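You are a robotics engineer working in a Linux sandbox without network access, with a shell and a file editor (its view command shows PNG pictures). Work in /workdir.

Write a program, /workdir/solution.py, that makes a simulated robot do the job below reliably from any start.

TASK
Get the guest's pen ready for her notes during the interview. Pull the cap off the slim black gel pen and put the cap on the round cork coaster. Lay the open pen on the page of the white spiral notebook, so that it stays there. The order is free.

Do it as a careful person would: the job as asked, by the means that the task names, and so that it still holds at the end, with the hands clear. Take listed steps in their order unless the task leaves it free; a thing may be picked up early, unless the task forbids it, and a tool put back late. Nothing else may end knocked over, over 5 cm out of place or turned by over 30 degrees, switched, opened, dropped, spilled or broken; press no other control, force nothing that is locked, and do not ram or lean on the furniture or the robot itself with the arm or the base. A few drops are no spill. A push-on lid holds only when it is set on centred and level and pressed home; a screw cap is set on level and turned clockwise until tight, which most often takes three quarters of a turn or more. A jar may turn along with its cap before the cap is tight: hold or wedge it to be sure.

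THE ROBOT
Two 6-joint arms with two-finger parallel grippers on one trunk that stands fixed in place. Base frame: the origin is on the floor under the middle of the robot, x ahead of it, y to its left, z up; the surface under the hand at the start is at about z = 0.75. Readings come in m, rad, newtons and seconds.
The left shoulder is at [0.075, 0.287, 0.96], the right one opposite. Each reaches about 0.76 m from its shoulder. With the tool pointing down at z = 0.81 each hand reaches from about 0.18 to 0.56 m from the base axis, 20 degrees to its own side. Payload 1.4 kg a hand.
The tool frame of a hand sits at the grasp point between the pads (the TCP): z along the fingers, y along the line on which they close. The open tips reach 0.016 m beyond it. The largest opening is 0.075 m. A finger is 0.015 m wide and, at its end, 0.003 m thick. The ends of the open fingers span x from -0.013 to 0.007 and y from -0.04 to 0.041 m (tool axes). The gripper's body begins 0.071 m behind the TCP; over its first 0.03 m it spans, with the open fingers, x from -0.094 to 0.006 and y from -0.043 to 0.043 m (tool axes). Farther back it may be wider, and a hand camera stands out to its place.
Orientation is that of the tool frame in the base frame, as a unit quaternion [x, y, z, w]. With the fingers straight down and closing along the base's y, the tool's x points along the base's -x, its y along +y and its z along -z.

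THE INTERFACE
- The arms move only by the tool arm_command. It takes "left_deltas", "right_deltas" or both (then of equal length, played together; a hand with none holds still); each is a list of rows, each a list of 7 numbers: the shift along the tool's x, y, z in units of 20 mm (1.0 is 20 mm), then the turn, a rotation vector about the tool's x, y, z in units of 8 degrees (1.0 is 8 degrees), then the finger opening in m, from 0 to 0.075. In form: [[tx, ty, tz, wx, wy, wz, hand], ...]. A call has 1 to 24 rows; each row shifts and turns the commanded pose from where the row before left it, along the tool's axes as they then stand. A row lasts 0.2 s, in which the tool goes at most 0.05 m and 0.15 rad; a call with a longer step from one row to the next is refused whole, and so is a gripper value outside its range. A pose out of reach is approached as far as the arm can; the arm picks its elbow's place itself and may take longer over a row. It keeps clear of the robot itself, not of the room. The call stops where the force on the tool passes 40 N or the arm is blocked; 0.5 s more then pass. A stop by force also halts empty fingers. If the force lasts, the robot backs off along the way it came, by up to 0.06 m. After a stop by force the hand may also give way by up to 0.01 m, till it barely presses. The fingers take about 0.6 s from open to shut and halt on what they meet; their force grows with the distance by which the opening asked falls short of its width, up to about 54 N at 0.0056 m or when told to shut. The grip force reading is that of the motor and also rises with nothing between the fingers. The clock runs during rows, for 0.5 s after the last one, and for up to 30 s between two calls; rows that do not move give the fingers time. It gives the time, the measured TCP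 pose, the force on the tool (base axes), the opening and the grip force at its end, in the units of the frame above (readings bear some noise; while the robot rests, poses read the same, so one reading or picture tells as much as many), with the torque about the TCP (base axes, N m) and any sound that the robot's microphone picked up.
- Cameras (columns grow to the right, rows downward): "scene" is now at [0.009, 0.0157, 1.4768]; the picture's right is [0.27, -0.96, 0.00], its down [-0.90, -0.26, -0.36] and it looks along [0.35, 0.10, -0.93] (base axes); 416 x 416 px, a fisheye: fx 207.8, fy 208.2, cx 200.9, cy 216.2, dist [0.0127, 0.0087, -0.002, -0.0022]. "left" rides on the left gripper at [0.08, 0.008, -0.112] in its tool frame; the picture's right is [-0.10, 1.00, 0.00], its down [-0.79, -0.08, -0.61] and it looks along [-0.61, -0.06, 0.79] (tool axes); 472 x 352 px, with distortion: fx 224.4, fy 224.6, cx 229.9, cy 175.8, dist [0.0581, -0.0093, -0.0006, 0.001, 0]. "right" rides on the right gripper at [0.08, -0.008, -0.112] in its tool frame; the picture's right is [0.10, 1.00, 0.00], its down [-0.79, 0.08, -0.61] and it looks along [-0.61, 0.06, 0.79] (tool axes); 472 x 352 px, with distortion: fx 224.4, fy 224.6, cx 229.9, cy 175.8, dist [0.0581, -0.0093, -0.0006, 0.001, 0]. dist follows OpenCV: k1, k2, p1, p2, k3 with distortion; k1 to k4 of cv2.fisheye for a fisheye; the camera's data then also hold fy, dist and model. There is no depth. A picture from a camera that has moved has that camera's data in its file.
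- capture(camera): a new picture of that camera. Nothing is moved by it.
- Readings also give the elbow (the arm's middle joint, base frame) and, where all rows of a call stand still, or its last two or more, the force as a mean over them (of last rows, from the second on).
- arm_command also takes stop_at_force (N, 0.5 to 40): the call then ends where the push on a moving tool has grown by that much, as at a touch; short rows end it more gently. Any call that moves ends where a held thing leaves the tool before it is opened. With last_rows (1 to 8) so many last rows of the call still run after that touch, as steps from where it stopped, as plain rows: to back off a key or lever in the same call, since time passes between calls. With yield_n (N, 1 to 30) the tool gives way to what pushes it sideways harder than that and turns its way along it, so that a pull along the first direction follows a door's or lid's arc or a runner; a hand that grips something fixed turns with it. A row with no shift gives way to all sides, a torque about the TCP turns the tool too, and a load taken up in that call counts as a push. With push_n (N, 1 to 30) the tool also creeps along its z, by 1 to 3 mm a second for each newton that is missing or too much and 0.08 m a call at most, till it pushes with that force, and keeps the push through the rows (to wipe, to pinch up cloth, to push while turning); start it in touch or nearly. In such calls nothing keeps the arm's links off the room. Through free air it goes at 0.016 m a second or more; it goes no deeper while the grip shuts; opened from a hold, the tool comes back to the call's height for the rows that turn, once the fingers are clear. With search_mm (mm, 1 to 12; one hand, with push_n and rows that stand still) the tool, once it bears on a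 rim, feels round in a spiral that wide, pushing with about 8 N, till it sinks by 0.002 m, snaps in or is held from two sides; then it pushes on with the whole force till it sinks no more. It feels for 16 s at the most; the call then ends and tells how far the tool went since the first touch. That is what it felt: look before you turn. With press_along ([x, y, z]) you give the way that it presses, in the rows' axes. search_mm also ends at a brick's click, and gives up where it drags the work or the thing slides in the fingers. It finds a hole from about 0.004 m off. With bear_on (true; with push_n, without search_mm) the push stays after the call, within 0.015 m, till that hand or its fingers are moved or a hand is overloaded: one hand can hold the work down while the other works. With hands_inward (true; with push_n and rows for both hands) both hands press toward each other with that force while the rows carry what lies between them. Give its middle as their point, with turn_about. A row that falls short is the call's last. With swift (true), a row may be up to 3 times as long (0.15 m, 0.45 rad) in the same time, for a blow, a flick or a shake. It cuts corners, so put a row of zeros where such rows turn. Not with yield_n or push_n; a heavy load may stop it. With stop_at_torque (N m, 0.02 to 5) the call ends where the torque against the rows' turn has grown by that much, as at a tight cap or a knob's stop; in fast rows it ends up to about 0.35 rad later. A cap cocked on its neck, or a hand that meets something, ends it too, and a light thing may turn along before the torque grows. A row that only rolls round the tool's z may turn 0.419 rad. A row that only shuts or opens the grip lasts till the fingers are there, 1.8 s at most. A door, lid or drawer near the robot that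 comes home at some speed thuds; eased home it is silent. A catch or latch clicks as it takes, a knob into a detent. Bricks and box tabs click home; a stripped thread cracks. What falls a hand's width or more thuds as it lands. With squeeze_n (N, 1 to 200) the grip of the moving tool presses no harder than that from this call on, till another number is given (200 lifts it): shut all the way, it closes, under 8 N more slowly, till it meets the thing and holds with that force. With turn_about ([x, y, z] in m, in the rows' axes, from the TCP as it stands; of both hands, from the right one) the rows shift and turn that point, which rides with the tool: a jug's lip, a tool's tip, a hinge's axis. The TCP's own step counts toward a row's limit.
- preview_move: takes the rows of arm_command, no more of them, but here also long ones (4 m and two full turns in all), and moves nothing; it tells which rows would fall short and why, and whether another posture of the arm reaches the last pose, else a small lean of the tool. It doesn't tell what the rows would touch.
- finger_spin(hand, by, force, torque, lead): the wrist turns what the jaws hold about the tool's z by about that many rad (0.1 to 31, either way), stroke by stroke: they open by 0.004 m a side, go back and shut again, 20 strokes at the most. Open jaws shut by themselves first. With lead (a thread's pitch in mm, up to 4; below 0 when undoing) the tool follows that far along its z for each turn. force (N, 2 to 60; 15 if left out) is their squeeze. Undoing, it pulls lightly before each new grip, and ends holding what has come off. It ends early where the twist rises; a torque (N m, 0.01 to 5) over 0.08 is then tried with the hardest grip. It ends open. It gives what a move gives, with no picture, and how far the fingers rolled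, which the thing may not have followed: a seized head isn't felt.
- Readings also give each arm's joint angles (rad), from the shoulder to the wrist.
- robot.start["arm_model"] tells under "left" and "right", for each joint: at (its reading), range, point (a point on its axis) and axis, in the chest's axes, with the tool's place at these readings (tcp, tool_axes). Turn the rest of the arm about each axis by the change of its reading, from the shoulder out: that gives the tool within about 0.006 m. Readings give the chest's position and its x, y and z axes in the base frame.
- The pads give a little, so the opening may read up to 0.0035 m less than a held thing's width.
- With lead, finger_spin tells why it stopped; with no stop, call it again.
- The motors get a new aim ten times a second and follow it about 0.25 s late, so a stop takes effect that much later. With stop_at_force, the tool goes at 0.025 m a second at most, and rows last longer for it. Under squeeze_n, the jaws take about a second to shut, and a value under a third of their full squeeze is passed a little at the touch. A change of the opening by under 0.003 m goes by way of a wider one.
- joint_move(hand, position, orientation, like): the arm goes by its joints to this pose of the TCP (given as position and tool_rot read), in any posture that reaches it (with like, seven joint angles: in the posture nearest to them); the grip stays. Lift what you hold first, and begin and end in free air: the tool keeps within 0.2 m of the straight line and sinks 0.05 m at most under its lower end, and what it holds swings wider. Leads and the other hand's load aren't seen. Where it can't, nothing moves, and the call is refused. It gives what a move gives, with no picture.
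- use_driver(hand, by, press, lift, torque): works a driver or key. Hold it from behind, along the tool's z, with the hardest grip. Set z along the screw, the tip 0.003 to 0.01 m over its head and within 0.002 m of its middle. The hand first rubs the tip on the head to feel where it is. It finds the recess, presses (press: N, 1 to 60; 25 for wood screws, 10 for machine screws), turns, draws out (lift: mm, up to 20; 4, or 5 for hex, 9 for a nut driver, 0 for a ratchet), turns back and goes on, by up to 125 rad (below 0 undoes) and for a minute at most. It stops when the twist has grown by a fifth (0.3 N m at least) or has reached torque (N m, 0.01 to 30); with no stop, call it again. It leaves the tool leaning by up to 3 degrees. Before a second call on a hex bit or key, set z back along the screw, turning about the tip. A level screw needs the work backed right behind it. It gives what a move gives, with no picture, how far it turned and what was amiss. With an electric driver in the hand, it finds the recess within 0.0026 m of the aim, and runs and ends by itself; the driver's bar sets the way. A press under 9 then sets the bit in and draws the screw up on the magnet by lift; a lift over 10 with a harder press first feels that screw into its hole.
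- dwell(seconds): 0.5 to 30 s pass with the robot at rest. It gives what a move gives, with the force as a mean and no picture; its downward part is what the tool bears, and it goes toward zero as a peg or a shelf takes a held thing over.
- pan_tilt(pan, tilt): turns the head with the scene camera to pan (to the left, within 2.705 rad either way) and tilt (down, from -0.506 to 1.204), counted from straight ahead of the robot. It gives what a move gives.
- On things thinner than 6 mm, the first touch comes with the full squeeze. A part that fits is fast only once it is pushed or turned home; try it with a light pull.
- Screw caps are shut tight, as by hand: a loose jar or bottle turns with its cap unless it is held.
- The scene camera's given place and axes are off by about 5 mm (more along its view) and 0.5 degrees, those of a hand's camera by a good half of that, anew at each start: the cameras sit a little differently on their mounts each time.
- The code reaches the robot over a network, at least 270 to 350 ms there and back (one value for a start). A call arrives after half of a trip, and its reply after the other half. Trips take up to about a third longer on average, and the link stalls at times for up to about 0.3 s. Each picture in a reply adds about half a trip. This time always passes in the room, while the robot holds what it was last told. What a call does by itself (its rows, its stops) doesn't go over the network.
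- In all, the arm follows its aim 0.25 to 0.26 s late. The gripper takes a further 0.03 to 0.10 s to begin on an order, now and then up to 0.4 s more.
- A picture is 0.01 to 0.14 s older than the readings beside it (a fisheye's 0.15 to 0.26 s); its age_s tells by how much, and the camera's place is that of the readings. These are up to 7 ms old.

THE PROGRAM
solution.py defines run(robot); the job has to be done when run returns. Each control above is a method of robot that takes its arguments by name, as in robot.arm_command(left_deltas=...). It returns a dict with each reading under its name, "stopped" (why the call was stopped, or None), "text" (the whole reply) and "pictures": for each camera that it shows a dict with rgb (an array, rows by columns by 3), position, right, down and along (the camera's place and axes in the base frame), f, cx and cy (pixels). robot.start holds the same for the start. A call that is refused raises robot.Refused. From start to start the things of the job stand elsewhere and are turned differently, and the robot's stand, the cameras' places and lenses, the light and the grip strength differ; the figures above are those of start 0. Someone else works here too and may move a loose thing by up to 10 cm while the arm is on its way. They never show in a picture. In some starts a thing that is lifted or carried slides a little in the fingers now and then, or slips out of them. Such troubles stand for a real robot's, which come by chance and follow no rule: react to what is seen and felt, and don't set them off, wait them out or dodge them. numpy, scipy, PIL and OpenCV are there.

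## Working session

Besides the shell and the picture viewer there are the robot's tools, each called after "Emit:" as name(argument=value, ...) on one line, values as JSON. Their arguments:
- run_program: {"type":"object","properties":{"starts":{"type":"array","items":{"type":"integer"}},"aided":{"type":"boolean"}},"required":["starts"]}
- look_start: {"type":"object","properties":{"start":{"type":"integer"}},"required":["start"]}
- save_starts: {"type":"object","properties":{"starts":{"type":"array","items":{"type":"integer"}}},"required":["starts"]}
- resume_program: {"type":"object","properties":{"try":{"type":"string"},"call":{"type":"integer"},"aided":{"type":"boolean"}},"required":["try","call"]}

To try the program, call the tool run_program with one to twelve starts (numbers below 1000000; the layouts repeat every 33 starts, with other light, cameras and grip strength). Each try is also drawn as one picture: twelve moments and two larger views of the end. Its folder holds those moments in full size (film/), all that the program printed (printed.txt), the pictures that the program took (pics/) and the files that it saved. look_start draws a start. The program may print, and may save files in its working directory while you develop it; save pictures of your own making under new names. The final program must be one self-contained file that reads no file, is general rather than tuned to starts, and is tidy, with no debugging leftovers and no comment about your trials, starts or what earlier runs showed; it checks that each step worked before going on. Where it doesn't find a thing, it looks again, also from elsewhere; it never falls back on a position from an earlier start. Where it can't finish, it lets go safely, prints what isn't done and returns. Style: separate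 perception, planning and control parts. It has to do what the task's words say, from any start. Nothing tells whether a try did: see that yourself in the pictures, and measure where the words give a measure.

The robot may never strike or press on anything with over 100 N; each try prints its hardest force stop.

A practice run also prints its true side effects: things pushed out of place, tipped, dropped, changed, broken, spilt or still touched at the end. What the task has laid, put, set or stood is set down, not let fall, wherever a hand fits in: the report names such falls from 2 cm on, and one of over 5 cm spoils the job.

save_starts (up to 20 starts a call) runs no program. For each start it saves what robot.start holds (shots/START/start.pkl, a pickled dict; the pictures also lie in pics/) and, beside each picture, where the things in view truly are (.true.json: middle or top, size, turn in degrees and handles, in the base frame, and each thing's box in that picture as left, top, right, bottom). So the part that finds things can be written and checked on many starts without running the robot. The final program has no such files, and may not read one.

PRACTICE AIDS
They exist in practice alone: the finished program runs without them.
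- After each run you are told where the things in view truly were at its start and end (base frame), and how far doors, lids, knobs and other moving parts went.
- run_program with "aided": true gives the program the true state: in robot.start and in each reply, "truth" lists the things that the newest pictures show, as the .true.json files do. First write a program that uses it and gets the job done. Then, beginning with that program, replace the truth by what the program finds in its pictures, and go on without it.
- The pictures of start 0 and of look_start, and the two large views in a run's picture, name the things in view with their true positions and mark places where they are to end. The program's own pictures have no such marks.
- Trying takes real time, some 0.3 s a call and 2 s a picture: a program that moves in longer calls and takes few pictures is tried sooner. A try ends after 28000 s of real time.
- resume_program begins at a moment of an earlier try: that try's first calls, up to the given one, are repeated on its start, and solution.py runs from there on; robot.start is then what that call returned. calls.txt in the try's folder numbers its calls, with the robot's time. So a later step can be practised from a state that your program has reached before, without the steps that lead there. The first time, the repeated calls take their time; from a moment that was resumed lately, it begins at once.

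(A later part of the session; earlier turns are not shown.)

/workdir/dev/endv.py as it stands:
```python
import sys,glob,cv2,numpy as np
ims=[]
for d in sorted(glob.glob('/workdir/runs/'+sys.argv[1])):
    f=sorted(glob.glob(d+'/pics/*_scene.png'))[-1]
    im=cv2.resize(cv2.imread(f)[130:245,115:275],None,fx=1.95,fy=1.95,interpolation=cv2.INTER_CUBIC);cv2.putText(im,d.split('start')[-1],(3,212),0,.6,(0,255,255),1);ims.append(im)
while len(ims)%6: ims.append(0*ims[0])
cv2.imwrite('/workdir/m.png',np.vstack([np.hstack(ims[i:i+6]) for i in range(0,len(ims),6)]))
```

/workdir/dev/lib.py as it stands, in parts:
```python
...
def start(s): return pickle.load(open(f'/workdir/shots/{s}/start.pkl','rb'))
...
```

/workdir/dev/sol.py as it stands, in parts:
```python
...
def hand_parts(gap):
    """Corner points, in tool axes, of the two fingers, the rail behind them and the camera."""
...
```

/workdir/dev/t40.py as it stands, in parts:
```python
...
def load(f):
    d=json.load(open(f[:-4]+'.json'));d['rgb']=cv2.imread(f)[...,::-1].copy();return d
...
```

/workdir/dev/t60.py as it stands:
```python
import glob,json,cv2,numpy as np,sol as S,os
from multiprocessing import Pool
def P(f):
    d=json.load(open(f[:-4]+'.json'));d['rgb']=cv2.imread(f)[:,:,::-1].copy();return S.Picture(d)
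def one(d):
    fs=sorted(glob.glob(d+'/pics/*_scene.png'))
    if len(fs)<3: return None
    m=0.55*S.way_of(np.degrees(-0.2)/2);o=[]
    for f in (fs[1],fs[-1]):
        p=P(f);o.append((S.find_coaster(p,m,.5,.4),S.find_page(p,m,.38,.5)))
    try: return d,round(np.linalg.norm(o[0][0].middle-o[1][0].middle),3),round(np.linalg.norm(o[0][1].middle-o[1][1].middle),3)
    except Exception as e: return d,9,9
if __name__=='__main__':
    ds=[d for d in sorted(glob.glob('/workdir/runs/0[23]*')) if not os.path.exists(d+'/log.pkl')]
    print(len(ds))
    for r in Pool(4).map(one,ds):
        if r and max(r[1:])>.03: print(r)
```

```bash
cd /workdir/dev; sed -i "s#runs/0\[23\]\*#runs/0*#" t60.py; python t60.py; for d in ../runs/*; do [ -f $d/log.pkl ] || echo $d; done | awk -F_ '{print $1}' | uniq -c; python - <<'E'
import pickle,numpy as np,glob
np.set_printoptions(precision=3,suppress=True,linewidth=200)
for f in sorted(glob.glob('../runs/*/log.pkl')):
    try: L=pickle.load(open(f,'rb'))
    except Exception as ex: continue
    if not isinstance(L,list) or not L or 'T' not in L[0]: continue
    last=None
    for e in L:
        c=e.get('T',{}).get('gel pen',{}).get('centre')
        if c is None: continue
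        c=np.array(c)
        if e['r']['right_finger_gap']<.02: break
        if last is not None and np.linalg.norm(c-last)>0.02:
            print(f,e.get('n'),e.get('tag','')[-40:],last,c,round(np.linalg.norm(c-last),3),np.array(e['r']['right_position']))
        last=c
E
```

```text
73
      1 ../runs/003
     12 ../runs/015
     12 ../runs/017
     12 ../runs/020
     12 ../runs/021
     12 ../runs/023
     12 ../runs/029
```

```bash
cd /workdir; python - <<'E'
import pickle,numpy as np,glob,sys
sys.path.insert(0,'dev');import sol as S
from scipy.spatial.transform import Rotation as R
np.set_printoptions(precision=3,suppress=True,linewidth=200)
for f,n in (('032_start194',45),('009_start7',49),('014_start38',44),('007_start29',17)):
    L=pickle.load(open(f'runs/{f}/log.pkl','rb'));print(f,open(f'runs/{f}/printed.txt').read()[:300].replace('\n',' | '))
    for e in L:
        if n-2<=e.get('n',0)<=n+1 and 'pic' not in e:
            r=e['r'];A=R.from_quat(r['right_tool_rot']).as_matrix();p=np.array(r['right_position'])
            low=[round((p+q@A.T)[:,2].min(),3) for q in S.hand_parts(r['right_finger_gap'])]
            print(' ',e['n'],e['tag'][-25:],p,'z',A[:,2],'gap',r['right_finger_gap'],'low',low,'co',e['T']['coaster']['centre'],e['T']['coaster']['yaw'],'cap',e['T']['pen cap']['centre'],[l for l in r['text'].splitlines() if 'heard' in l])
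E
cat > solution.py <<'E'
import pickle,numpy as np
def run(robot):
    L=pickle.load(open('/workdir/runs/032_start194/log.pkl','rb'))
    rows=[e for e in L if e['n']==45][0]['kw']['right_deltas']
    for i in range(0,len(rows),2):
        r=robot.arm_command(right_deltas=rows[i:i+2]);T={t['name']:t for t in r['truth']}
        print(i,round(r['time'],1),r['right_position'],r['right_finger_gap'],[(n,T[n]['centre'],T[n].get('yaw'),T[n].get('tilt')) for n in('coaster','pen cap') if n in T])
E
```

```text
032_start194 faults ['F'] | Setback: the right hand lost its hold. | Setback: the right hand missed its grip. | Done. | calls 149 t 309 cpu 23 | 
  43 make_room/move/ease_to [ 0.644 -0.161  0.795] z [ 0.473  0.621 -0.625] gap 0.0095 low [np.float64(0.786), np.float64(0.776), np.float64(0.802), np.float64(0.804)] co [0.685, -0.212, 0.753] -81.0 cap [0.635, -0.15, 0.787] []
  44 e_room/hover/move/ease_to [ 0.644 -0.161  0.795] z [ 0.473  0.621 -0.625] gap 0.0095 low [np.float64(0.786), np.float64(0.776), np.float64(0.802), np.float64(0.804)] co [0.685, -0.212, 0.753] -81.0 cap [0.635, -0.15, 0.787] []
  45 er/lay/hover/move/ease_to [ 0.679 -0.213  0.807] z [ 0.634 -0.134 -0.762] gap 0.0 low [np.float64(0.79), np.float64(0.79), np.float64(0.852), np.float64(0.82)] co [0.626, -0.275, 0.753] -83.0 cap [0.625, -0.164, 0.755] []
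  46 /go_high/back_off/open_to [ 0.679 -0.212  0.807] z [ 0.634 -0.134 -0.762] gap 0.03 low [np.float64(0.79), np.float64(0.79), np.float64(0.852), np.float64(0.819)] co [0.626, -0.275, 0.753] -83.0 cap [0.625, -0.164, 0.755] []
009_start7 drop [ 0.565 -0.242  0.756] [0.53, -0.254, 0.755] 90 | calls 78 t 185 cpu 17 | 
  47 move [ 0.489 -0.251  0.878] z [ 0.122  0.064 -0.991] gap 0.0749 low [np.float64(0.861), np.float64(0.861), np.float64(0.942), np.float64(0.963)] co [0.463, -0.327, 0.753] -79.0 cap [0.53, -0.254, 0.755] []
  49 move [ 0.526 -0.254  0.814] z [ 0.267 -0.045 -0.963] gap 0.0399 low [np.float64(0.796), np.float64(0.796), np.float64(0.875), np.float64(0.883)] co [0.429, -0.243, 0.753] -76.0 cap [0.53, -0.254, 0.755] []
014_start38 faults ['F'] | Setback: the right hand lost its hold. | Done. | calls 110 t 230 cpu 15 | 
  42 make_room/move [ 0.586 -0.234  0.793] z [ 0.341  0.644 -0.685] gap 0.0122 low [np.float64(0.785), np.float64(0.774), np.float64(0.805), np.float64(0.826)] co [0.513, -0.319, 0.753] 76.0 cap [0.584, -0.226, 0.788] []
  43 make_room/hover/move [ 0.586 -0.235  0.794] z [ 0.343  0.644 -0.684] gap 0.0122 low [np.float64(0.786), np.float64(0.774), np.float64(0.806), np.float64(0.826)] co [0.513, -0.319, 0.753] 76.0 cap [0.585, -0.227, 0.788] []
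  44 th/deliver/lay/hover/move [ 0.508 -0.308  0.802] z [ 0.235 -0.113 -0.965] gap 0.0 low [np.float64(0.784), np.float64(0.784), np.float64(0.863), np.float64(0.872)] co [0.582, -0.313, 0.753] 75.0 cap [0.553, -0.255, 0.755] []
  45 /go_high/back_off/open_to [ 0.508 -0.308  0.802] z [ 0.236 -0.118 -0.965] gap 0.0299 low [np.float64(0.784), np.float64(0.784), np.float64(0.863), np.float64(0.872)] co [0.582, -0.313, 0.753] 75.0 cap [0.553, -0.255, 0.755] []
007_start29 pitch 35 gap 0.013 | [] 0.0 0.013 | LOST left pull | 
  15 touch [ 0.629 -0.122  0.78 ] z [ 0.503 -0.289 -0.814] gap 0.032 low [np.float64(0.762), np.float64(0.762), np.float64(0.828), np.float64(0.804)] co [0.685, -0.212, 0.753] -81.0 cap [0.632, -0.126, 0.756] []
  16 touch [ 0.628 -0.124  0.774] z [ 0.495 -0.295 -0.817] gap 0.032 low [np.float64(0.757), np.float64(0.757), np.float64(0.824), np.float64(0.799)] co [0.685, -0.212, 0.753] -81.0 cap [0.632, -0.126, 0.756] []
  17 touch [ 0.63  -0.12   0.772] z [ 0.504 -0.286 -0.815] gap 0.032 low [np.float64(0.755), np.float64(0.754), np.float64(0.821), np.float64(0.796)] co [0.773, -0.185, 0.753] -77.0 cap [0.632, -0.126, 0.756] []
  18 touch [ 0.625 -0.125  0.762] z [ 0.484 -0.299 -0.823] gap 0.032 low [np.float64(0.744), np.float64(0.745), np.float64(0.812), np.float64(0.788)] co [0.773, -0.185, 0.753] -77.0 cap [0.632, -0.126, 0.756] []
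```

Emit:
resume_program(try="032_start194", call=44, aided=true)

```text
start 194: the program ran to its end; ended at 123 s after 9 calls; force stops 0; side effects: pen is still touched; picture: runs/033_start194/film.png
truly, at the start (base frame, m): gel pen middle [0.57, -0.089, 0.755], turned -120.0 degrees; coaster middle [0.685, -0.212, 0.753], turned -81.0 degrees; spiral notebook middle [0.701, 0.077, 0.761], turned 45.0 degrees; lid middle [0.34, -0.38, 0.96], turned 20.0 degrees; water bottle middle [0.34, -0.38, 0.856], turned 20.0 degrees; pen cap middle [0.632, -0.126, 0.756], turned -120.0 degrees; tall glass middle [0.41, -0.48, 0.825], turned 0.0 degrees; sponge middle [0.65, -0.44, 0.766]
truly, at the end (base frame, m): coaster middle [0.685, -0.212, 0.753], turned -81.0 degrees; spiral notebook middle [0.701, 0.077, 0.761], turned 45.0 degrees; pen cap middle [0.624, -0.182, 0.757], turned 77.0 degrees; marker pen cap middle [0.743, -0.385, 0.759], turned 85.0 degrees; marker pen middle [0.79, -0.39, 0.758], turned 85.0 degrees; sponge middle [0.65, -0.44, 0.766]; highlighter cap middle [0.734, -0.454, 0.759], turned 98.0 degrees; highlighter middle [0.781, -0.448, 0.758], turned 98.0 degrees; sticky notes middle [0.915, -0.42, 0.755], turned 6.0 degrees; guest boom forearm middle [0.931, 0.101, 0.947], turned to -0.0 degrees (shut 0.0, open 45.0); guest boom arm middle [0.984, -0.19, 0.948], turned to -0.0 degrees (shut 0.0, open 45.0); guest shock mount middle [0.902, 0.272, 0.954], turned to -0.0 degrees (shut 0.0, open 20.0); guest microphone lead middle [0.971, 0.187, 0.892]; guest microphone middle [0.886, 0.294, 0.982], turned -28.0 degrees; dial middle [0.57, -0.57, 0.798], turned to 0.0 degrees (shut 0.0, open 355.0); water bottle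 middle [0.34, -0.38, 0.856], turned 20.0 degrees
truly, parts that move: guest boom arm turns from 0 (shut) to 45 (open) degrees: -0 at the start, -0 to -0 on the way, -0 at the end; guest boom forearm turns from 0 (shut) to 45 (open) degrees: -0 at the start, -0 to -0 on the way, -0 at the end; guest shock mount turns from 0 (shut) to 20 (open) degrees: -0 at the start, -0 to -0 on the way, -0 at the end; dial turns from 0 (shut) to 355 (open) degrees: 0 at the start, 0 to 0 on the way, 0 at the end
0 112.4 [0.6439, -0.1628, 0.7933] 0.0095 [('coaster', [0.685, -0.212, 0.753], -81.0, 0), ('pen cap', [0.634, -0.153, 0.785], -87.0, 87)]
2 113.7 [0.6493, -0.1703, 0.7955] 0.0095 [('coaster', [0.685, -0.212, 0.753], -81.0, 0), ('pen cap', [0.641, -0.164, 0.787], -90.0, 86)]
4 115.0 [0.6507, -0.178, 0.7928] 0.0095 [('coaster', [0.685, -0.212, 0.753], -81.0, 0), ('pen cap', [0.643, -0.173, 0.784], -92.0, 86)]
6 116.2 [0.6558, -0.1867, 0.7887] 0.0225 [('coaster', [0.685, -0.212, 0.753], -81.0, 0), ('pen cap', [0.624, -0.182, 0.757], 77.0, 90)]
8 117.5 [0.6638, -0.195, 0.7947] 0.0225 [('coaster', [0.685, -0.212, 0.753], -81.0, 0), ('pen cap', [0.624, -0.182, 0.757], 77.0, 90)]
10 118.7 [0.6705, -0.2034, 0.8014] 0.0 [('coaster', [0.685, -0.212, 0.753], -81.0, 0), ('pen cap', [0.624, -0.182, 0.757], 77.0, 90)]
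12 120.0 [0.6762, -0.2097, 0.8076] 0.0 [('coaster', [0.685, -0.212, 0.753], -81.0, 0), ('pen cap', [0.624, -0.182, 0.757], 77.0, 90)]
14 121.2 [0.679, -0.2134, 0.8086] 0.0 [('coaster', [0.685, -0.212, 0.753], -81.0, 0), ('pen cap', [0.624, -0.182, 0.757], 77.0, 90)]
16 122.5 [0.6796, -0.2135, 0.8086] 0.0 [('coaster', [0.685, -0.212, 0.753], -81.0, 0), ('pen cap', [0.624, -0.182, 0.757], 77.0, 90)]
```

```bash
cd /workdir; cat > solution.py <<'E'
def run(robot):
    print([(t['name'],t['centre']) for t in robot.start['truth'] if t['name'] in('coaster','pen cap')])
E
```

```text
(no output)
```

Emit:
resume_program(try="032_start194", call=46, aided=true)

```text
start 194: the program ran to its end; ended at 118 s after 0 calls; force stops 0; side effects: table coaster was pushed out of place; pen is still touched; picture: runs/034_start194/film.png
truly, at the start (base frame, m): gel pen middle [0.57, -0.089, 0.755], turned -120.0 degrees; coaster middle [0.685, -0.212, 0.753], turned -81.0 degrees; spiral notebook middle [0.701, 0.077, 0.761], turned 45.0 degrees; lid middle [0.34, -0.38, 0.96], turned 20.0 degrees; water bottle middle [0.34, -0.38, 0.856], turned 20.0 degrees; pen cap middle [0.632, -0.126, 0.756], turned -120.0 degrees; tall glass middle [0.41, -0.48, 0.825], turned 0.0 degrees; sponge middle [0.65, -0.44, 0.766]
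truly, at the end (base frame, m): gel pen middle [0.652, 0.087, 0.793], turned -115.0 degrees; coaster middle [0.626, -0.275, 0.753], turned -83.0 degrees; spiral notebook middle [0.701, 0.077, 0.761], turned 45.0 degrees; pen cap middle [0.625, -0.164, 0.755], turned 101.0 degrees; marker pen cap middle [0.743, -0.385, 0.759], turned 85.0 degrees; marker pen middle [0.79, -0.39, 0.758], turned 85.0 degrees; sponge middle [0.65, -0.44, 0.766]; highlighter cap middle [0.734, -0.454, 0.759], turned 98.0 degrees; highlighter middle [0.781, -0.448, 0.758], turned 98.0 degrees; sticky notes middle [0.915, -0.42, 0.755], turned 6.0 degrees; guest boom forearm middle [0.931, 0.101, 0.947], turned to -0.0 degrees (shut 0.0, open 45.0); guest boom arm middle [0.984, -0.19, 0.948], turned to -0.0 degrees (shut 0.0, open 45.0); guest shock mount middle [0.902, 0.272, 0.954], turned to -0.0 degrees (shut 0.0, open 20.0); guest microphone lead middle [0.971, 0.187, 0.892]; guest microphone middle [0.886, 0.294, 0.982], turned -28.0 degrees; dial middle [0.57, -0.57, 0.798], turned to 0.0 degrees (shut 0.0, open 355.0)
truly, parts that move: guest boom forearm turns from 0 (shut) to 45 (open) degrees: -0 at the start, -0 to -0 on the way, -0 at the end; guest shock mount turns from 0 (shut) to 20 (open) degrees: -0 at the start, -0 to -0 on the way, -0 at the end; guest microphone clamp slides from -2 (shut) to 3 (open) mm: -0 at the start, -0 to -0 on the way, -0 at the end; guest boom arm turns from 0 (shut) to 45 (open) degrees: -0 at the start, -0 to -0 on the way, -0 at the end; dial turns from 0 (shut) to 355 (open) degrees: 0 at the start, 0 to 0 on the way, 0 at the end
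[('coaster', [0.626, -0.275, 0.753]), ('pen cap', [0.625, -0.164, 0.755])]
```

Emit:
resume_program(try="009_start7", call=49, aided=true)

```text
start 7: the program ran to its end; ended at 124 s after 0 calls; force stops 0; side effects: pen is still touched; picture: runs/035_start7/film.png
truly, at the start (base frame, m): gel pen middle [0.52, -0.139, 0.755], turned -120.0 degrees; coaster middle [0.463, -0.327, 0.753], turned -79.0 degrees; spiral notebook middle [0.651, 0.027, 0.761], turned 45.0 degrees; lid middle [0.29, -0.43, 0.96], turned 20.0 degrees; water bottle middle [0.29, -0.43, 0.856], turned 20.0 degrees; tall glass middle [0.36, -0.53, 0.825], turned 0.0 degrees; mug middle [0.37, -0.69, 0.797], turned -160.0 degrees; dial middle [0.52, -0.62, 0.798], turned to 0.0 degrees (shut 0.0, open 355.0); kitchen timer middle [0.52, -0.62, 0.767], turned 10.0 degrees; sponge middle [0.6, -0.49, 0.766]; pen cap middle [0.582, -0.176, 0.756], turned -120.0 degrees
truly, at the end (base frame, m): gel pen middle [0.637, 0.004, 0.8], turned -120.0 degrees; coaster middle [0.429, -0.243, 0.753], turned -76.0 degrees; spiral notebook middle [0.651, 0.027, 0.761], turned 45.0 degrees; pen cap middle [0.53, -0.254, 0.755], turned -99.0 degrees; marker pen cap middle [0.693, -0.435, 0.759], turned 85.0 degrees; sponge middle [0.6, -0.49, 0.766]; water bottle middle [0.29, -0.43, 0.856], turned 20.0 degrees; marker pen middle [0.74, -0.44, 0.758], turned 85.0 degrees; highlighter cap middle [0.684, -0.504, 0.759], turned 98.0 degrees; guest boom forearm middle [0.881, 0.051, 0.947], turned to -0.0 degrees (shut 0.0, open 45.0); tall glass middle [0.36, -0.53, 0.825], turned 0.0 degrees; highlighter middle [0.731, -0.498, 0.758], turned 98.0 degrees; guest microphone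 lead middle [0.921, 0.137, 0.892]; guest shock mount middle [0.852, 0.222, 0.954], turned to -0.0 degrees (shut 0.0, open 20.0); guest microphone middle [0.836, 0.244, 0.982], turned -28.0 degrees; guest pop screen middle [0.766, 0.281, 1.06], turned to -0.0 degrees (shut 0.0, open 150.0)
truly, parts that move: dial turns from 0 (shut) to 355 (open) degrees: 0 at the start, 0 to 0 on the way, 0 at the end; guest boom forearm turns from 0 (shut) to 45 (open) degrees: -0 at the start, -0 to -0 on the way, -0 at the end; guest boom arm turns from 0 (shut) to 45 (open) degrees: -0 at the start, -0 to -0 on the way, -0 at the end; guest shock mount turns from 0 (shut) to 20 (open) degrees: -0 at the start, -0 to -0 on the way, -0 at the end; guest microphone clamp slides from -2 (shut) to 3 (open) mm: -0 at the start, -0 to -0 on the way, -0 at the end; guest pop screen turns from 0 (shut) to 150 (open) degrees: -0 at the start, -0 to -0 on the way, -0 at the end
[('coaster', [0.429, -0.243, 0.753]), ('pen cap', [0.53, -0.254, 0.755])]
```

Emit:
resume_program(try="014_start38", call=110, aided=true)

```text
start 38: the program ran to its end; ended at 230 s after 0 calls; force stops 0; side effects: none; picture: runs/036_start38/film.png
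truly, at the start (base frame, m): gel pen middle [0.52, -0.139, 0.755], turned -120.0 degrees; coaster middle [0.513, -0.319, 0.753], turned 76.0 degrees; spiral notebook middle [0.651, 0.027, 0.761], turned 45.0 degrees; lid middle [0.29, -0.43, 0.96], turned 20.0 degrees; water bottle middle [0.29, -0.43, 0.856], turned 20.0 degrees; tall glass middle [0.36, -0.53, 0.825], turned 0.0 degrees; mug middle [0.37, -0.69, 0.797], turned -160.0 degrees; dial middle [0.52, -0.62, 0.798], turned to 0.0 degrees (shut 0.0, open 355.0); kitchen timer middle [0.52, -0.62, 0.767], turned 10.0 degrees; sponge middle [0.6, -0.49, 0.766]
truly, at the end (base frame, m): gel pen middle [0.637, 0.037, 0.768], turned -116.0 degrees; coaster middle [0.584, -0.314, 0.753], turned 75.0 degrees; spiral notebook middle [0.651, 0.028, 0.761], turned 45.0 degrees; lid middle [0.29, -0.43, 0.96], turned 20.0 degrees; water bottle middle [0.29, -0.43, 0.856], turned 20.0 degrees; tall glass middle [0.36, -0.53, 0.825], turned 0.0 degrees; mug middle [0.37, -0.69, 0.797], turned -160.0 degrees; dial middle [0.52, -0.62, 0.798], turned to 0.0 degrees (shut 0.0, open 355.0); kitchen timer middle [0.52, -0.62, 0.767], turned 10.0 degrees; sponge middle [0.6, -0.49, 0.766]; pen cap middle [0.591, -0.317, 0.761], turned -116.0 degrees
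truly, parts that move: dial turns from 0 (shut) to 355 (open) degrees: 0 at the start, 0 to 0 on the way, 0 at the end; guest boom forearm turns from 0 (shut) to 45 (open) degrees: -0 at the start, -0 to -0 on the way, -0 at the end; guest boom arm turns from 0 (shut) to 45 (open) degrees: -0 at the start, -0 to -0 on the way, -0 at the end; guest shock mount turns from 0 (shut) to 20 (open) degrees: -0 at the start, -0 to -0 on the way, -0 at the end; guest pop screen turns from 0 (shut) to 150 (open) degrees: -0 at the start, -0 to -0 on the way, -0 at the end
[('coaster', [0.584, -0.314, 0.753])]
```

```bash
cd /workdir; cp dev/sol.py solution.py; python dev/endv.py '032*'; cat src/a_head.py src/b_perc.py src/b_rod.py
```

```text
"""Uncap the gel pen, put its cap on the cork coaster and lay the pen on the notebook.

Lengths are in metres and places in the base frame unless a name says otherwise.
"""
import itertools
from collections import namedtuple
from functools import cached_property

import cv2
import numpy as np
from scipy.ndimage import gaussian_filter1d
from scipy.optimize import least_squares
from scipy.spatial.transform import Rotation

# ======================================================================================
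# The things and the hand
# ======================================================================================

UP = np.array([0.0, 0.0, 1.0])
TABLE_Z = 0.75
COASTER_Z = TABLE_Z + 0.006
COASTER_RADIUS = 0.05
PAGE_Z = TABLE_Z + 0.012
PAGE_HALF = np.array([0.14, 0.105])
ROD_RADIUS = 0.006

# Pen and cap are rods. Stations along them count from the pen's metal point.
Section = namedtuple('Section', 'start end light')
POINT = Section(0.0, 0.015, True)
RUBBER = Section(0.015, 0.058, False)
BARREL = Section(0.058, 0.102, True)
NECK = Section(0.102, 0.122, True)
SHELL = Section(0.102, 0.144, False)
CAPPED_PEN = (POINT, RUBBER, BARREL, SHELL)
OPEN_PEN = (POINT, RUBBER, BARREL, NECK)
CAP = (SHELL,)
OUTLINE = ((0.0, 0.015, 0.016, 0.035, 0.057, 0.059, 0.101, 0.103, 0.131, 0.144),
           (0.0006, 0.0036, 0.0043, 0.0055, 0.0056, 0.0052, 0.0052, 0.0058, 0.0056, 0.0037))

Sighting = namedtuple('Sighting', 'rod merit')

# Where the fingers hold a rod, in tool axes, and the stations at which they take the pen.
GRIP_POINT = np.array([0.0, 0.0, 0.009])
CAP_GRIP = 0.130
PEN_GRIP = 0.042
# Things are carried low, and pointing a little to the right suits both arms.
CARRY_Z = TABLE_Z + 0.045
WORK_HEADING = -25


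def middle_of(shape):
    return (shape[0].start + shape[-1].end) / 2


def ends_of(shape):
    return np.array([shape[0].start, shape[-1].end])


def unit(vectors):
    return vectors / np.linalg.norm(vectors, axis=-1, keepdims=True)


def square_to(way, towards):
    """The unit vector square to way that lies nearest to towards."""
    return unit(towards - (towards @ way) * way)


def heading_of(vector):
    return np.degrees(np.arctan2(vector[1], vector[0]))


def way_of(heading):
    return np.array([np.cos(np.radians(heading)), np.sin(np.radians(heading)), 0.0])


def at_height(point, height):
    return np.array([point[0], point[1], height])


def corners(xs, ys, zs):
    return np.array(list(itertools.product(xs, ys, zs)))


class Rod(namedtuple('Rod', 'origin way')):
    """The axis of the pen or the cap: station zero and the direction of rising stations."""

    def at(self, station):
        return self.origin + np.multiply.outer(station, self.way)

    def laid(self, station, floor):
        """This rod lying level on a floor, with that station straight below where it is."""
        way = square_to(UP, self.way)
        return Rod(at_height(self.at(station), floor + ROD_RADIUS) - station * way, way)

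    def seen_on(self, floor, station, eye):
        """This rod moved along the line of sight to that station till it lies on a floor."""
        ray = self.at(station) - eye
        return Rod(self.origin + ray * ((floor + ROD_RADIUS - eye[2]) / ray[2] - 1), self.way)


class Pose(namedtuple('Pose', 'place axes')):
    """A tool frame; the columns of axes are its x, y and z."""

    def shifted(self, shift):
        return Pose(self.place + shift, self.axes)

    def to_base(self, rod):
        return Rod(self.place + self.axes @ rod.origin, self.axes @ rod.way)

    def to_tool(self, rod):
        return Rod((rod.origin - self.place) @ self.axes, rod.way @ self.axes)


class Disc(namedtuple('Disc', 'middle radius')):
    """A round place to lay things on; the middle lies in its top."""

    def margin(self, points):
        return self.radius - np.linalg.norm((points - self.middle)[..., :2], axis=-1)


class Page(namedtuple('Page', 'middle heading')):
    """The notebook's page; the heading is that of its long side."""

    def margin(self, points):
        sides = np.column_stack([way_of(self.heading), way_of(self.heading + 90)])
        return (PAGE_HALF - np.abs((points - self.middle) @ sides)).min(axis=-1)


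def hand_parts(gap):
    """Corner points, in tool axes, of the two fingers, the rail behind them and the camera."""
    fingers = [np.vstack([corners((-0.008, 0.008), side * (gap / 2 + np.array([0, 0.004])), (0.016,)),
                          corners((-0.03, 0.008), side * (gap / 2 + np.array([0, 0.025])), (-0.052, -0.071))])
               for side in (1, -1)]
    rail = corners((-0.094, 0.008), (-0.045, 0.045), (-0.066, -0.1))
    camera = np.array([(x, y, z) for y in (-0.029, 0.029)
                       for x, z in ((0.097, -0.099), (0.111, -0.118), (0.078, -0.144), (0.0, -0.125))])
    return fingers + [rail, camera]


# ======================================================================================
# Perception
# ======================================================================================

class Picture:
    """A camera picture with its lens, its place and a mask of what the robot hides."""

    def __init__(self, data):
        self.rgb = np.asarray(data['rgb'], np.float32)
        self.tone = np.log(self.rgb.mean(axis=2) + 8.0)
        self.place = np.asarray(data['position'], float)
        self.axes = np.column_stack([data['right'], data['down'], data['along']]).astype(float)
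        self.focal = np.array([data['f'], data.get('fy', data['f'])])
        self.centre = np.array([data['cx'], data['cy']])
        self.fisheye = data.get('model') == 'fisheye'
        self.dist = np.asarray(data.get('dist', np.zeros(5)), float)
        self.hidden = np.zeros(self.tone.shape, np.uint8)

    @cached_property
    def tint(self):
        """How far each pixel's hue is from the grey of the masked hand. Overexposed cork shows as yellow."""
        red, green, blue = cv2.split(np.log(cv2.GaussianBlur(self.rgb, (0, 0), 1.0) + 8.0))
        redness, yellowness = (hue - np.median(hue[self.hidden > 0]) for hue in (red - green, red - blue))
        return np.clip(yellowness - 0.1, np.abs(redness), 0.15)

    def project(self, points):
        x, y, z = np.moveaxis((points - self.place) @ self.axes, -1, 0)
        k = self.dist
        if self.fisheye:
            off = np.hypot(x, y) + 1e-9
            angle = np.arctan2(off, z)
            scale = angle * np.polyval([k[3], k[2], k[1], k[0], 1], angle ** 2) / off
            u, v = x * scale, y * scale
        else:
            a, b = x / np.maximum(z, 0.005), y / np.maximum(z, 0.005)
            r2 = np.minimum(a * a + b * b, 4.0)
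            scale = np.polyval([k[4], k[1], k[0], 1], r2) + 2 * (k[2] * b + k[3] * a)
            u, v = a * scale + k[3] * r2, b * scale + k[2] * r2
        return np.stack([u, v], axis=-1) * self.focal + self.centre

    def hide(self, points):
        """Mask the convex body that these points span."""
        hull = cv2.convexHull(np.round(self.project(points)).astype(np.int32))
        cv2.fillConvexPoly(self.hidden, hull, 1)
        cv2.polylines(self.hidden, [hull], True, 1, 5)

    def sample(self, layer, points):
        """Values of a layer at a 2-d array of points, and which of the points are in view."""
        pixels = self.project(points).astype(np.float32)
        values = cv2.remap(layer, pixels, None, cv2.INTER_LINEAR, borderMode=cv2.BORDER_REPLICATE)
        return values, cv2.remap(self.hidden, pixels, None, cv2.INTER_NEAREST, borderValue=1) == 0


def grid_points(middle, along, across, half_along, half_across, step):
    """A plane of points: columns run along, rows across, the middle is the middle one."""
    cols, rows = (step * np.arange(-round(h / step), round(h / step) + 1) for h in (half_along, half_across))
    return middle + cols[None, :, None] * along + rows[:, None, None] * across


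def cells(length, step):
    return max(1, round(length / step)) | 1


def shifted(layer, step, along, across=0.0):
    """What a layer holds at an offset from each cell."""
    return np.roll(layer, (-round(across / step), -round(along / step)), axis=(0, 1))


def pen_evidence(picture, points, shape, step):
    """How well a pen that runs along the columns fits with its middle at each cell, up to 1.

    Each section has to stand out evenly from both its flanks, and the tone has to step
    the right way between light and dark sections.
    """
    middle = middle_of(shape)
    tone, seen = picture.sample(picture.tone, points)
    core = cv2.blur(tone, (cells(0.005, step),) * 2)
    left, right = (core - shifted(core, step, 0, side * 0.0095) for side in (1, -1))
    ridge = np.tanh(np.minimum(np.abs(left), np.abs(right)) / 0.2) * np.where(left * right > 0, 1, 0.25) * seen
    rise = np.tanh((shifted(core, step, 0.005) - shifted(core, step, -0.005)) / 0.4) * seen
    slack = np.ones((1, cells(0.008, step)))
    terms = [(middle_of([POINT]), cv2.dilate(ridge, slack))]
    for before, section in zip(shape, shape[1:]):
        span = cells(section.end - section.start - 0.014, step)
        terms.append((middle_of([section]), cv2.blur(ridge - np.abs(rise), (span, 1))))
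        if before.light != section.light:
            terms.append((section.start, cv2.dilate(rise if section.light else -rise, slack)))
    beyond = cv2.blur(ridge, (cells(0.012, step), 1))
    overrun = sum(shifted(beyond, step, side * (middle + 0.014)) for side in (1, -1)) / 2
    total = sum(shifted(layer * seen, step, station - middle) for station, layer in terms)
    in_view = sum(shifted(seen, step, station - middle) for station, _ in terms)
    level = np.where(seen, cv2.blur(core, (cells(0.02, step), 1)), np.nan)
    contrast = shifted(level, step, BARREL.start + 0.015 - middle) - shifted(level, step, BARREL.start - 0.015 - middle)
    return ((total - overrun) / np.maximum(0.7 * in_view + 0.3 * len(terms), 0.75 * len(terms))
            - np.fmax(0, 0.45 - contrast))


def cap_evidence(picture, points, shape, step):
    """The same for the loose cap: a tube with dark rims and ends, greyer than what is round it.

    Its rims have to be darker than the tube, unless it stands out starkly. A shadow along the
    border of something else is told from it by its unlike flanks.
    """
    half = (shape[0].end - shape[0].start) / 2
    tone, seen = picture.sample(picture.tone, points)
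    seen = cv2.erode(seen.astype(np.uint8), np.ones((cells(0.005, step),) * 2))
    tint = cv2.blur(picture.sample(picture.tint, points)[0], (cells(0.009, step),) * 2)
    fine = cv2.blur(tone, (cells(0.007, step), 1))
    band = cv2.blur(tone, (cells(0.003, step), cells(0.011, step)))
    rims = ends = 0
    for side in (1, -1):
        outer, inner = (shifted(fine, step, 0, side * off) - fine for off in (0.006, -0.004))
        outer, inner = np.tanh(outer / 0.12), np.tanh((inner + 0.8 * np.maximum(outer - 0.35, 0)) / 0.12)
        rim = cv2.dilate(0.3 * outer + 0.7 * np.minimum(outer, inner), np.ones((cells(0.003, step), 1)))
        rims += shifted(rim * seen, step, 0, side * 0.005)
        darker = cv2.dilate(np.tanh((shifted(band, step, side * 0.007) - band) / 0.2), np.ones((1, cells(0.007, step))))
        greyer = shifted(tint, step, side * (half + 0.012)) - cv2.blur(tint, (cells(0.025, step), 1))
        ends += 0.235 * shifted(darker, step, side * (half - 0.002)) + 0.14 * np.tanh(greyer / 0.04) * seen
    greyer = np.minimum(*(shifted(tint, step, 0, side * 0.014) for side in (1, -1))) - tint
    lines = np.tanh(np.abs(shifted(fine, step, 0, 0.001) - shifted(fine, step, 0, -0.001)) / 0.25) * seen
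    paleness = np.maximum(band - np.percentile(tone[::4, ::4], 35) - 0.25, 0)
    tube = (0.155 * rims + 0.18 * cv2.dilate(lines, np.ones((cells(0.019, step), 1)))
            + 0.2 * np.tanh(greyer / 0.04) * seen - 1.5 * tint - 0.15 * paleness)
    border = cv2.blur(shifted(tone, step, 0, 0.011) - shifted(tone, step, 0, -0.011), (cells(0.06, step), 1))
    return cv2.blur(tube, (cells(2 * half, step), 1)) + ends - 0.22 * np.maximum(np.abs(border) - 0.35, 0) - 0.27


def search_rod(picture, shape, middle, reach, normal, way, spread, count=1):
    """The likeliest rods in a plane within reach of a point, best first, as (evidence, rod)."""
    step, evidence_of = (0.001, cap_evidence) if shape == CAP else (max(0.0015, reach / 100), pen_evidence)
    half = (shape[-1].end - shape[0].start) / 2
    peaks = []
    for angle in np.arange(-spread, spread + 1, 4):
        along = Rotation.from_rotvec(np.radians(angle) * normal).apply(way)
        points = grid_points(middle, along, np.cross(normal, along), reach + half + 0.03, reach + 0.015, step)
        evidence = evidence_of(picture, points, shape, step)
        evidence[((points - middle) ** 2).sum(axis=2) > reach ** 2] = -1
        cell = np.unravel_index(evidence.argmax(), evidence.shape)
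        peaks.append((float(evidence[cell]), Rod(points[cell] - middle_of(shape) * along, along)))
    best = []
    for evidence, rod in sorted(peaks, key=lambda peak: -peak[0]):
        if len(best) < count and all(np.linalg.norm(rod.origin - other.origin) > 0.012 for _, other in best):
            best.append((evidence, rod))
    return best


def rod_surface(rod, eye, station, turn):
    """Points on the rod's skin; turn 0 faces the eye and a quarter turn is the outline."""
    across = unit(np.cross(rod.way, eye - rod.origin))
    station, turn = np.broadcast_arrays(station, turn)
    outward = np.cos(turn)[..., None] * np.cross(across, rod.way) + np.sin(turn)[..., None] * across
    return rod.at(station) + np.interp(station, *OUTLINE)[..., None] * outward


def rod_edges(picture, shape, rod, window):
    """Edges seen near the rod's outline and rings: stations, turns, sight plane normals, weights."""
    offsets = np.arange(-window, window, 0.0002)
    across = unit(np.cross(rod.way, picture.place - rod.origin))
    edges = []

    def probe(station, turn, line, search_way, edge_way, sign, weight):
        tone, seen = picture.sample(picture.tone, line[:, None] + offsets[:, None] * search_way)
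        level = np.exp(tone).mean(axis=0)
        slope = gaussian_filter1d(level, 2.0, order=1, mode='nearest')
        strength = np.abs(slope) if sign == 0 else sign * slope
        peak = np.argmax(strength * (1 - 0.5 * (offsets / window) ** 2))
        if seen.all() and strength[peak] > 0:
            ray = rod_surface(rod, picture.place, station, turn) + offsets[peak] * search_way - picture.place
            clarity = np.tanh(strength[peak] / level[peak] / 0.04)
            edges.append((station, turn, unit(np.cross(ray, edge_way)), weight * clarity))

    for section in shape:
        for station in np.arange(section.start + 0.007, section.end - 0.003, 0.005):
            for turn in (np.pi / 2, -np.pi / 2):
                line = rod_surface(rod, picture.place, station + np.linspace(-0.003, 0.003, 9), turn)
                probe(station, turn, line, across, rod.way, 0, 0.7 if section.light else 0.5)
    for before, after in zip(shape, shape[1:]):
        if before.light != after.light:
            line = rod_surface(rod, picture.place, after.start, np.linspace(-0.5, 0.5, 7))
            probe(after.start, 0.0, line, 2.5 * rod.way, across, 1 if after.light else -1, 2.5)
    return tuple(np.array(column) for column in zip(*edges))


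def fit_rod(picture, shape, guess, start, normal, height_doubt, tilt_doubt):
    """Fit a rod's axis to its edges, from start on, near the plane of the guess: (support, rod)."""
    middle = middle_of(shape)
    axes = np.array([guess.way, np.cross(normal, guess.way), normal])
    doubts = np.array([0.03, 0.03, height_doubt, 0.3, tilt_doubt])

    def rod_of(x):
        way = unit(guess.way + x[3:] @ axes[1:])
        return Rod(guess.at(middle) + x[:3] @ axes - middle * way, way)

    def pixels_off(x, stations, turns, normals, _):
        rays = unit(rod_surface(rod_of(x), picture.place, stations, turns) - picture.place)
        return (rays * normals).sum(axis=1) * picture.focal[0]

    def misfit(x, *edges):
        off = pixels_off(x, *edges)
        return np.r_[edges[3] * off / (1 + off ** 2) ** 0.3, x / doubts]

    x = np.r_[axes @ (start.at(middle) - guess.at(middle)), axes[1:] @ start.way].round(4)
    for window in (0.004, 0.003, 0.002):
        edges = rod_edges(picture, shape, rod_of(x), window)
        if not edges:
            return 0.0, start
        x = least_squares(misfit, x, x_scale=doubts, args=edges, ftol=1e-4).x
    return float(edges[3] ** 2 @ np.exp(-pixels_off(x, *edges) ** 2 / 2)), rod_of(x)


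def fit_cap(picture, guess, either_way):
    """Shift and turn the cap till its tapered outline is darker and greyer inside than outside."""
    middle = guess.at(middle_of(CAP))
    shade = picture.tone + 4 * picture.tint
    arc = np.linspace(-1, 1, 14)
    fits = []
    for flip, turn in itertools.product((0, 180) if either_way else (0,), range(-20, 21, 4)):
        way = way_of(heading_of(guess.way) + flip + turn)
        rod = Rod(middle - middle_of(CAP) * way, way)
        away = np.sign(way @ (middle - picture.place))
        lines = [(np.linspace(SHELL.start, SHELL.end, 22), side * np.pi / 2) for side in (1, -1)]
        lines += [(station, arc + np.pi * (side != away)) for station, side in zip(ends_of(CAP), (-1, 1))]
        outline = np.vstack([rod_surface(rod, picture.place, *line) for line in lines])
        outward = 0.0008 * unit(outline - rod.at((outline - rod.origin) @ way))
        shifts = grid_points(0, way, np.cross(UP, way), 0.012, 0.004, 0.0005).reshape(-1, 1, 3)
        outer, inner = (picture.sample(shade, outline + shifts + side * outward)[0] for side in (1, -1))
        scores = np.tanh((outer - inner) / 0.15).mean(axis=1)
        fits.append(Sighting(Rod(rod.origin + shifts[scores.argmax(), 0], way), scores.max()))
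    return max(fits, key=lambda fit: fit.merit).rod


def lack_of_contrast(picture, rod):
    """How far a supposed pen is from having all of its barrel clearly lighter than all of its rubber."""
    tones = []
    for section, share in ((BARREL, 20), (RUBBER, 80)):
        stations = np.linspace(section.start + 0.004, section.end - 0.004, 40)
        tone, seen = picture.sample(picture.tone, rod_surface(rod, picture.place, stations[:, None], (-0.4, 0, 0.4)))
        if seen.all(axis=1).sum() < 4:
            return 0.0
        tones.append(np.percentile(np.median(tone, axis=1)[seen.all(axis=1)], share))
    return max(0.0, 0.35 - (tones[0] - tones[1]))


def find_rod(picture, shape, guess, reach, spread, lying=True, doubts=(0.006, 0.06)):
    """The best sighting of a rod within reach (m) and spread (degrees) of a guess; its merit goes up to 1.

    The doubts tell how far the rod may be out of the guess's plane, in metres and radians.
    """
    station = middle_of(shape)
    middle = guess.at(station)
    normal = square_to(guess.way, UP if lying else picture.place - middle)
    if shape == CAP:
        [(evidence, rod)] = search_rod(picture, shape, middle, reach, normal, guess.way, min(spread, 90))
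        return Sighting(fit_cap(picture, rod, either_way=spread > 90), evidence)
    skin = 0.004 * normal
    slack = max(0.012, 0.06 * (picture.place - middle) @ normal)
    fits = [fit_rod(picture, shape, guess, guess, normal, *doubts)]
    for height in (-slack, 0, slack):
        peaks = search_rod(picture, shape, middle + height * normal + skin, reach, normal, guess.way, spread, 3)
        # A shadow beside the pen draws the best peak aside.
        for (_, rod), aside in zip(peaks[:1] * 2 + peaks, (0.004, -0.004, 0, 0, 0)):
            start = Rod(rod.origin - skin + aside * np.cross(normal, rod.way), rod.way)
            fits.append(fit_rod(picture, shape, Rod(start.origin - height * normal, rod.way), start, normal, *doubts))
    sightings = []
    for support, rod in fits:
        plane = square_to(rod.way, normal)
        [(evidence, _)] = search_rod(picture, shape, rod.at(station) + skin, 0.004, plane, rod.way, 0)
        sightings.append(Sighting(rod, 0.4 * evidence + support / 50 - lack_of_contrast(picture, rod)))
    return max(sightings, key=lambda sighting: sighting.merit)


def right_way_round(picture, pen, likely_way):
    """The capped pen as sighted or turned end for end, since its two dark sections look much alike.

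    The rubber is a little lighter than the cap, and the metal point is lighter than its flanks.
    """
    def tone_at(points, share=50):
        tone, seen = picture.sample(picture.tone, points)
        return np.percentile(tone[seen], share) if seen.mean() > 0.3 else np.nan

    def cues(rod):
        rubber, point = (rod_surface(rod, picture.place, np.linspace(*stations, 12)[:, None], np.linspace(-0.6, 0.6, 5))
                         for stations in ((0.02, 0.054), (0.004, 0.014)))
        aside = 0.007 * unit(np.cross(rod.way, picture.place - rod.origin))
        flank = np.maximum(tone_at(point + aside), tone_at(point - aside))
        return tone_at(rubber), np.tanh(np.fmax(tone_at(point, 75) - flank, 0) / 0.5)

    turned = Rod(pen.at(2 * middle_of([BARREL])), -pen.way)
    lighter, pointed = np.subtract(cues(pen), cues(turned))
    return pen if np.nansum([np.tanh(lighter / 0.15), 1.5 * pointed, 0.5 * pen.way @ likely_way]) >= 0 else turned


def track_pen(picture, pen):
    """Follow a pen that is seen nearly end-on, by the ring where its rubber meets the barrel.

    The ring is a narrow step from dark to light, with the light point before it and the dark cap behind.
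    """
    step, reach = 0.0005, 0.018
    ring = rod_surface(pen, picture.place, BARREL.start, 0.0)
    ray = unit(ring - picture.place)
    along = square_to(ray, pen.way)
    points = grid_points(ring, along, np.cross(ray, along), reach + 0.032, reach + 0.01, step)
    tone, seen = picture.sample(picture.tone, points)
    core, fine = (cv2.blur(tone, (cells(0.004, step), cells(width, step))) for width in (0.008, 0.002))
    light = np.minimum(shifted(core, step, 0.002), shifted(core, step, 0.006))
    dark = np.max([shifted(core, step, -back) for back in (0.0025, 0.008, 0.014)], axis=0)
    point = np.max([shifted(fine, step, -back) for back in np.linspace(0.018, 0.03, 7)], axis=0)
    cap = np.min([shifted(core, step, ahead) for ahead in np.linspace(0.008, 0.018, 6)], axis=0)
    flanks = sum(np.tanh(np.abs(shifted(fine, step, 0.003, side * 0.0035) - shifted(fine, step, 0.003, side * 0.0065))
                         / 0.4) for side in (1, -1))
    ends = np.tanh((point - dark) / 0.5) + np.tanh((light - cap) / 0.5)
    off = np.linalg.norm(points - ring, axis=2) / reach
    evidence = (0.7 * np.tanh(light - dark) + 0.15 * (flanks + ends) - 0.13 * off ** 2) * (seen & (off < 1))
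    cell = np.unravel_index(evidence.argmax(), evidence.shape)
    return Sighting(Rod(pen.origin + points[cell] - ring, pen.way), float(evidence[cell]))
```

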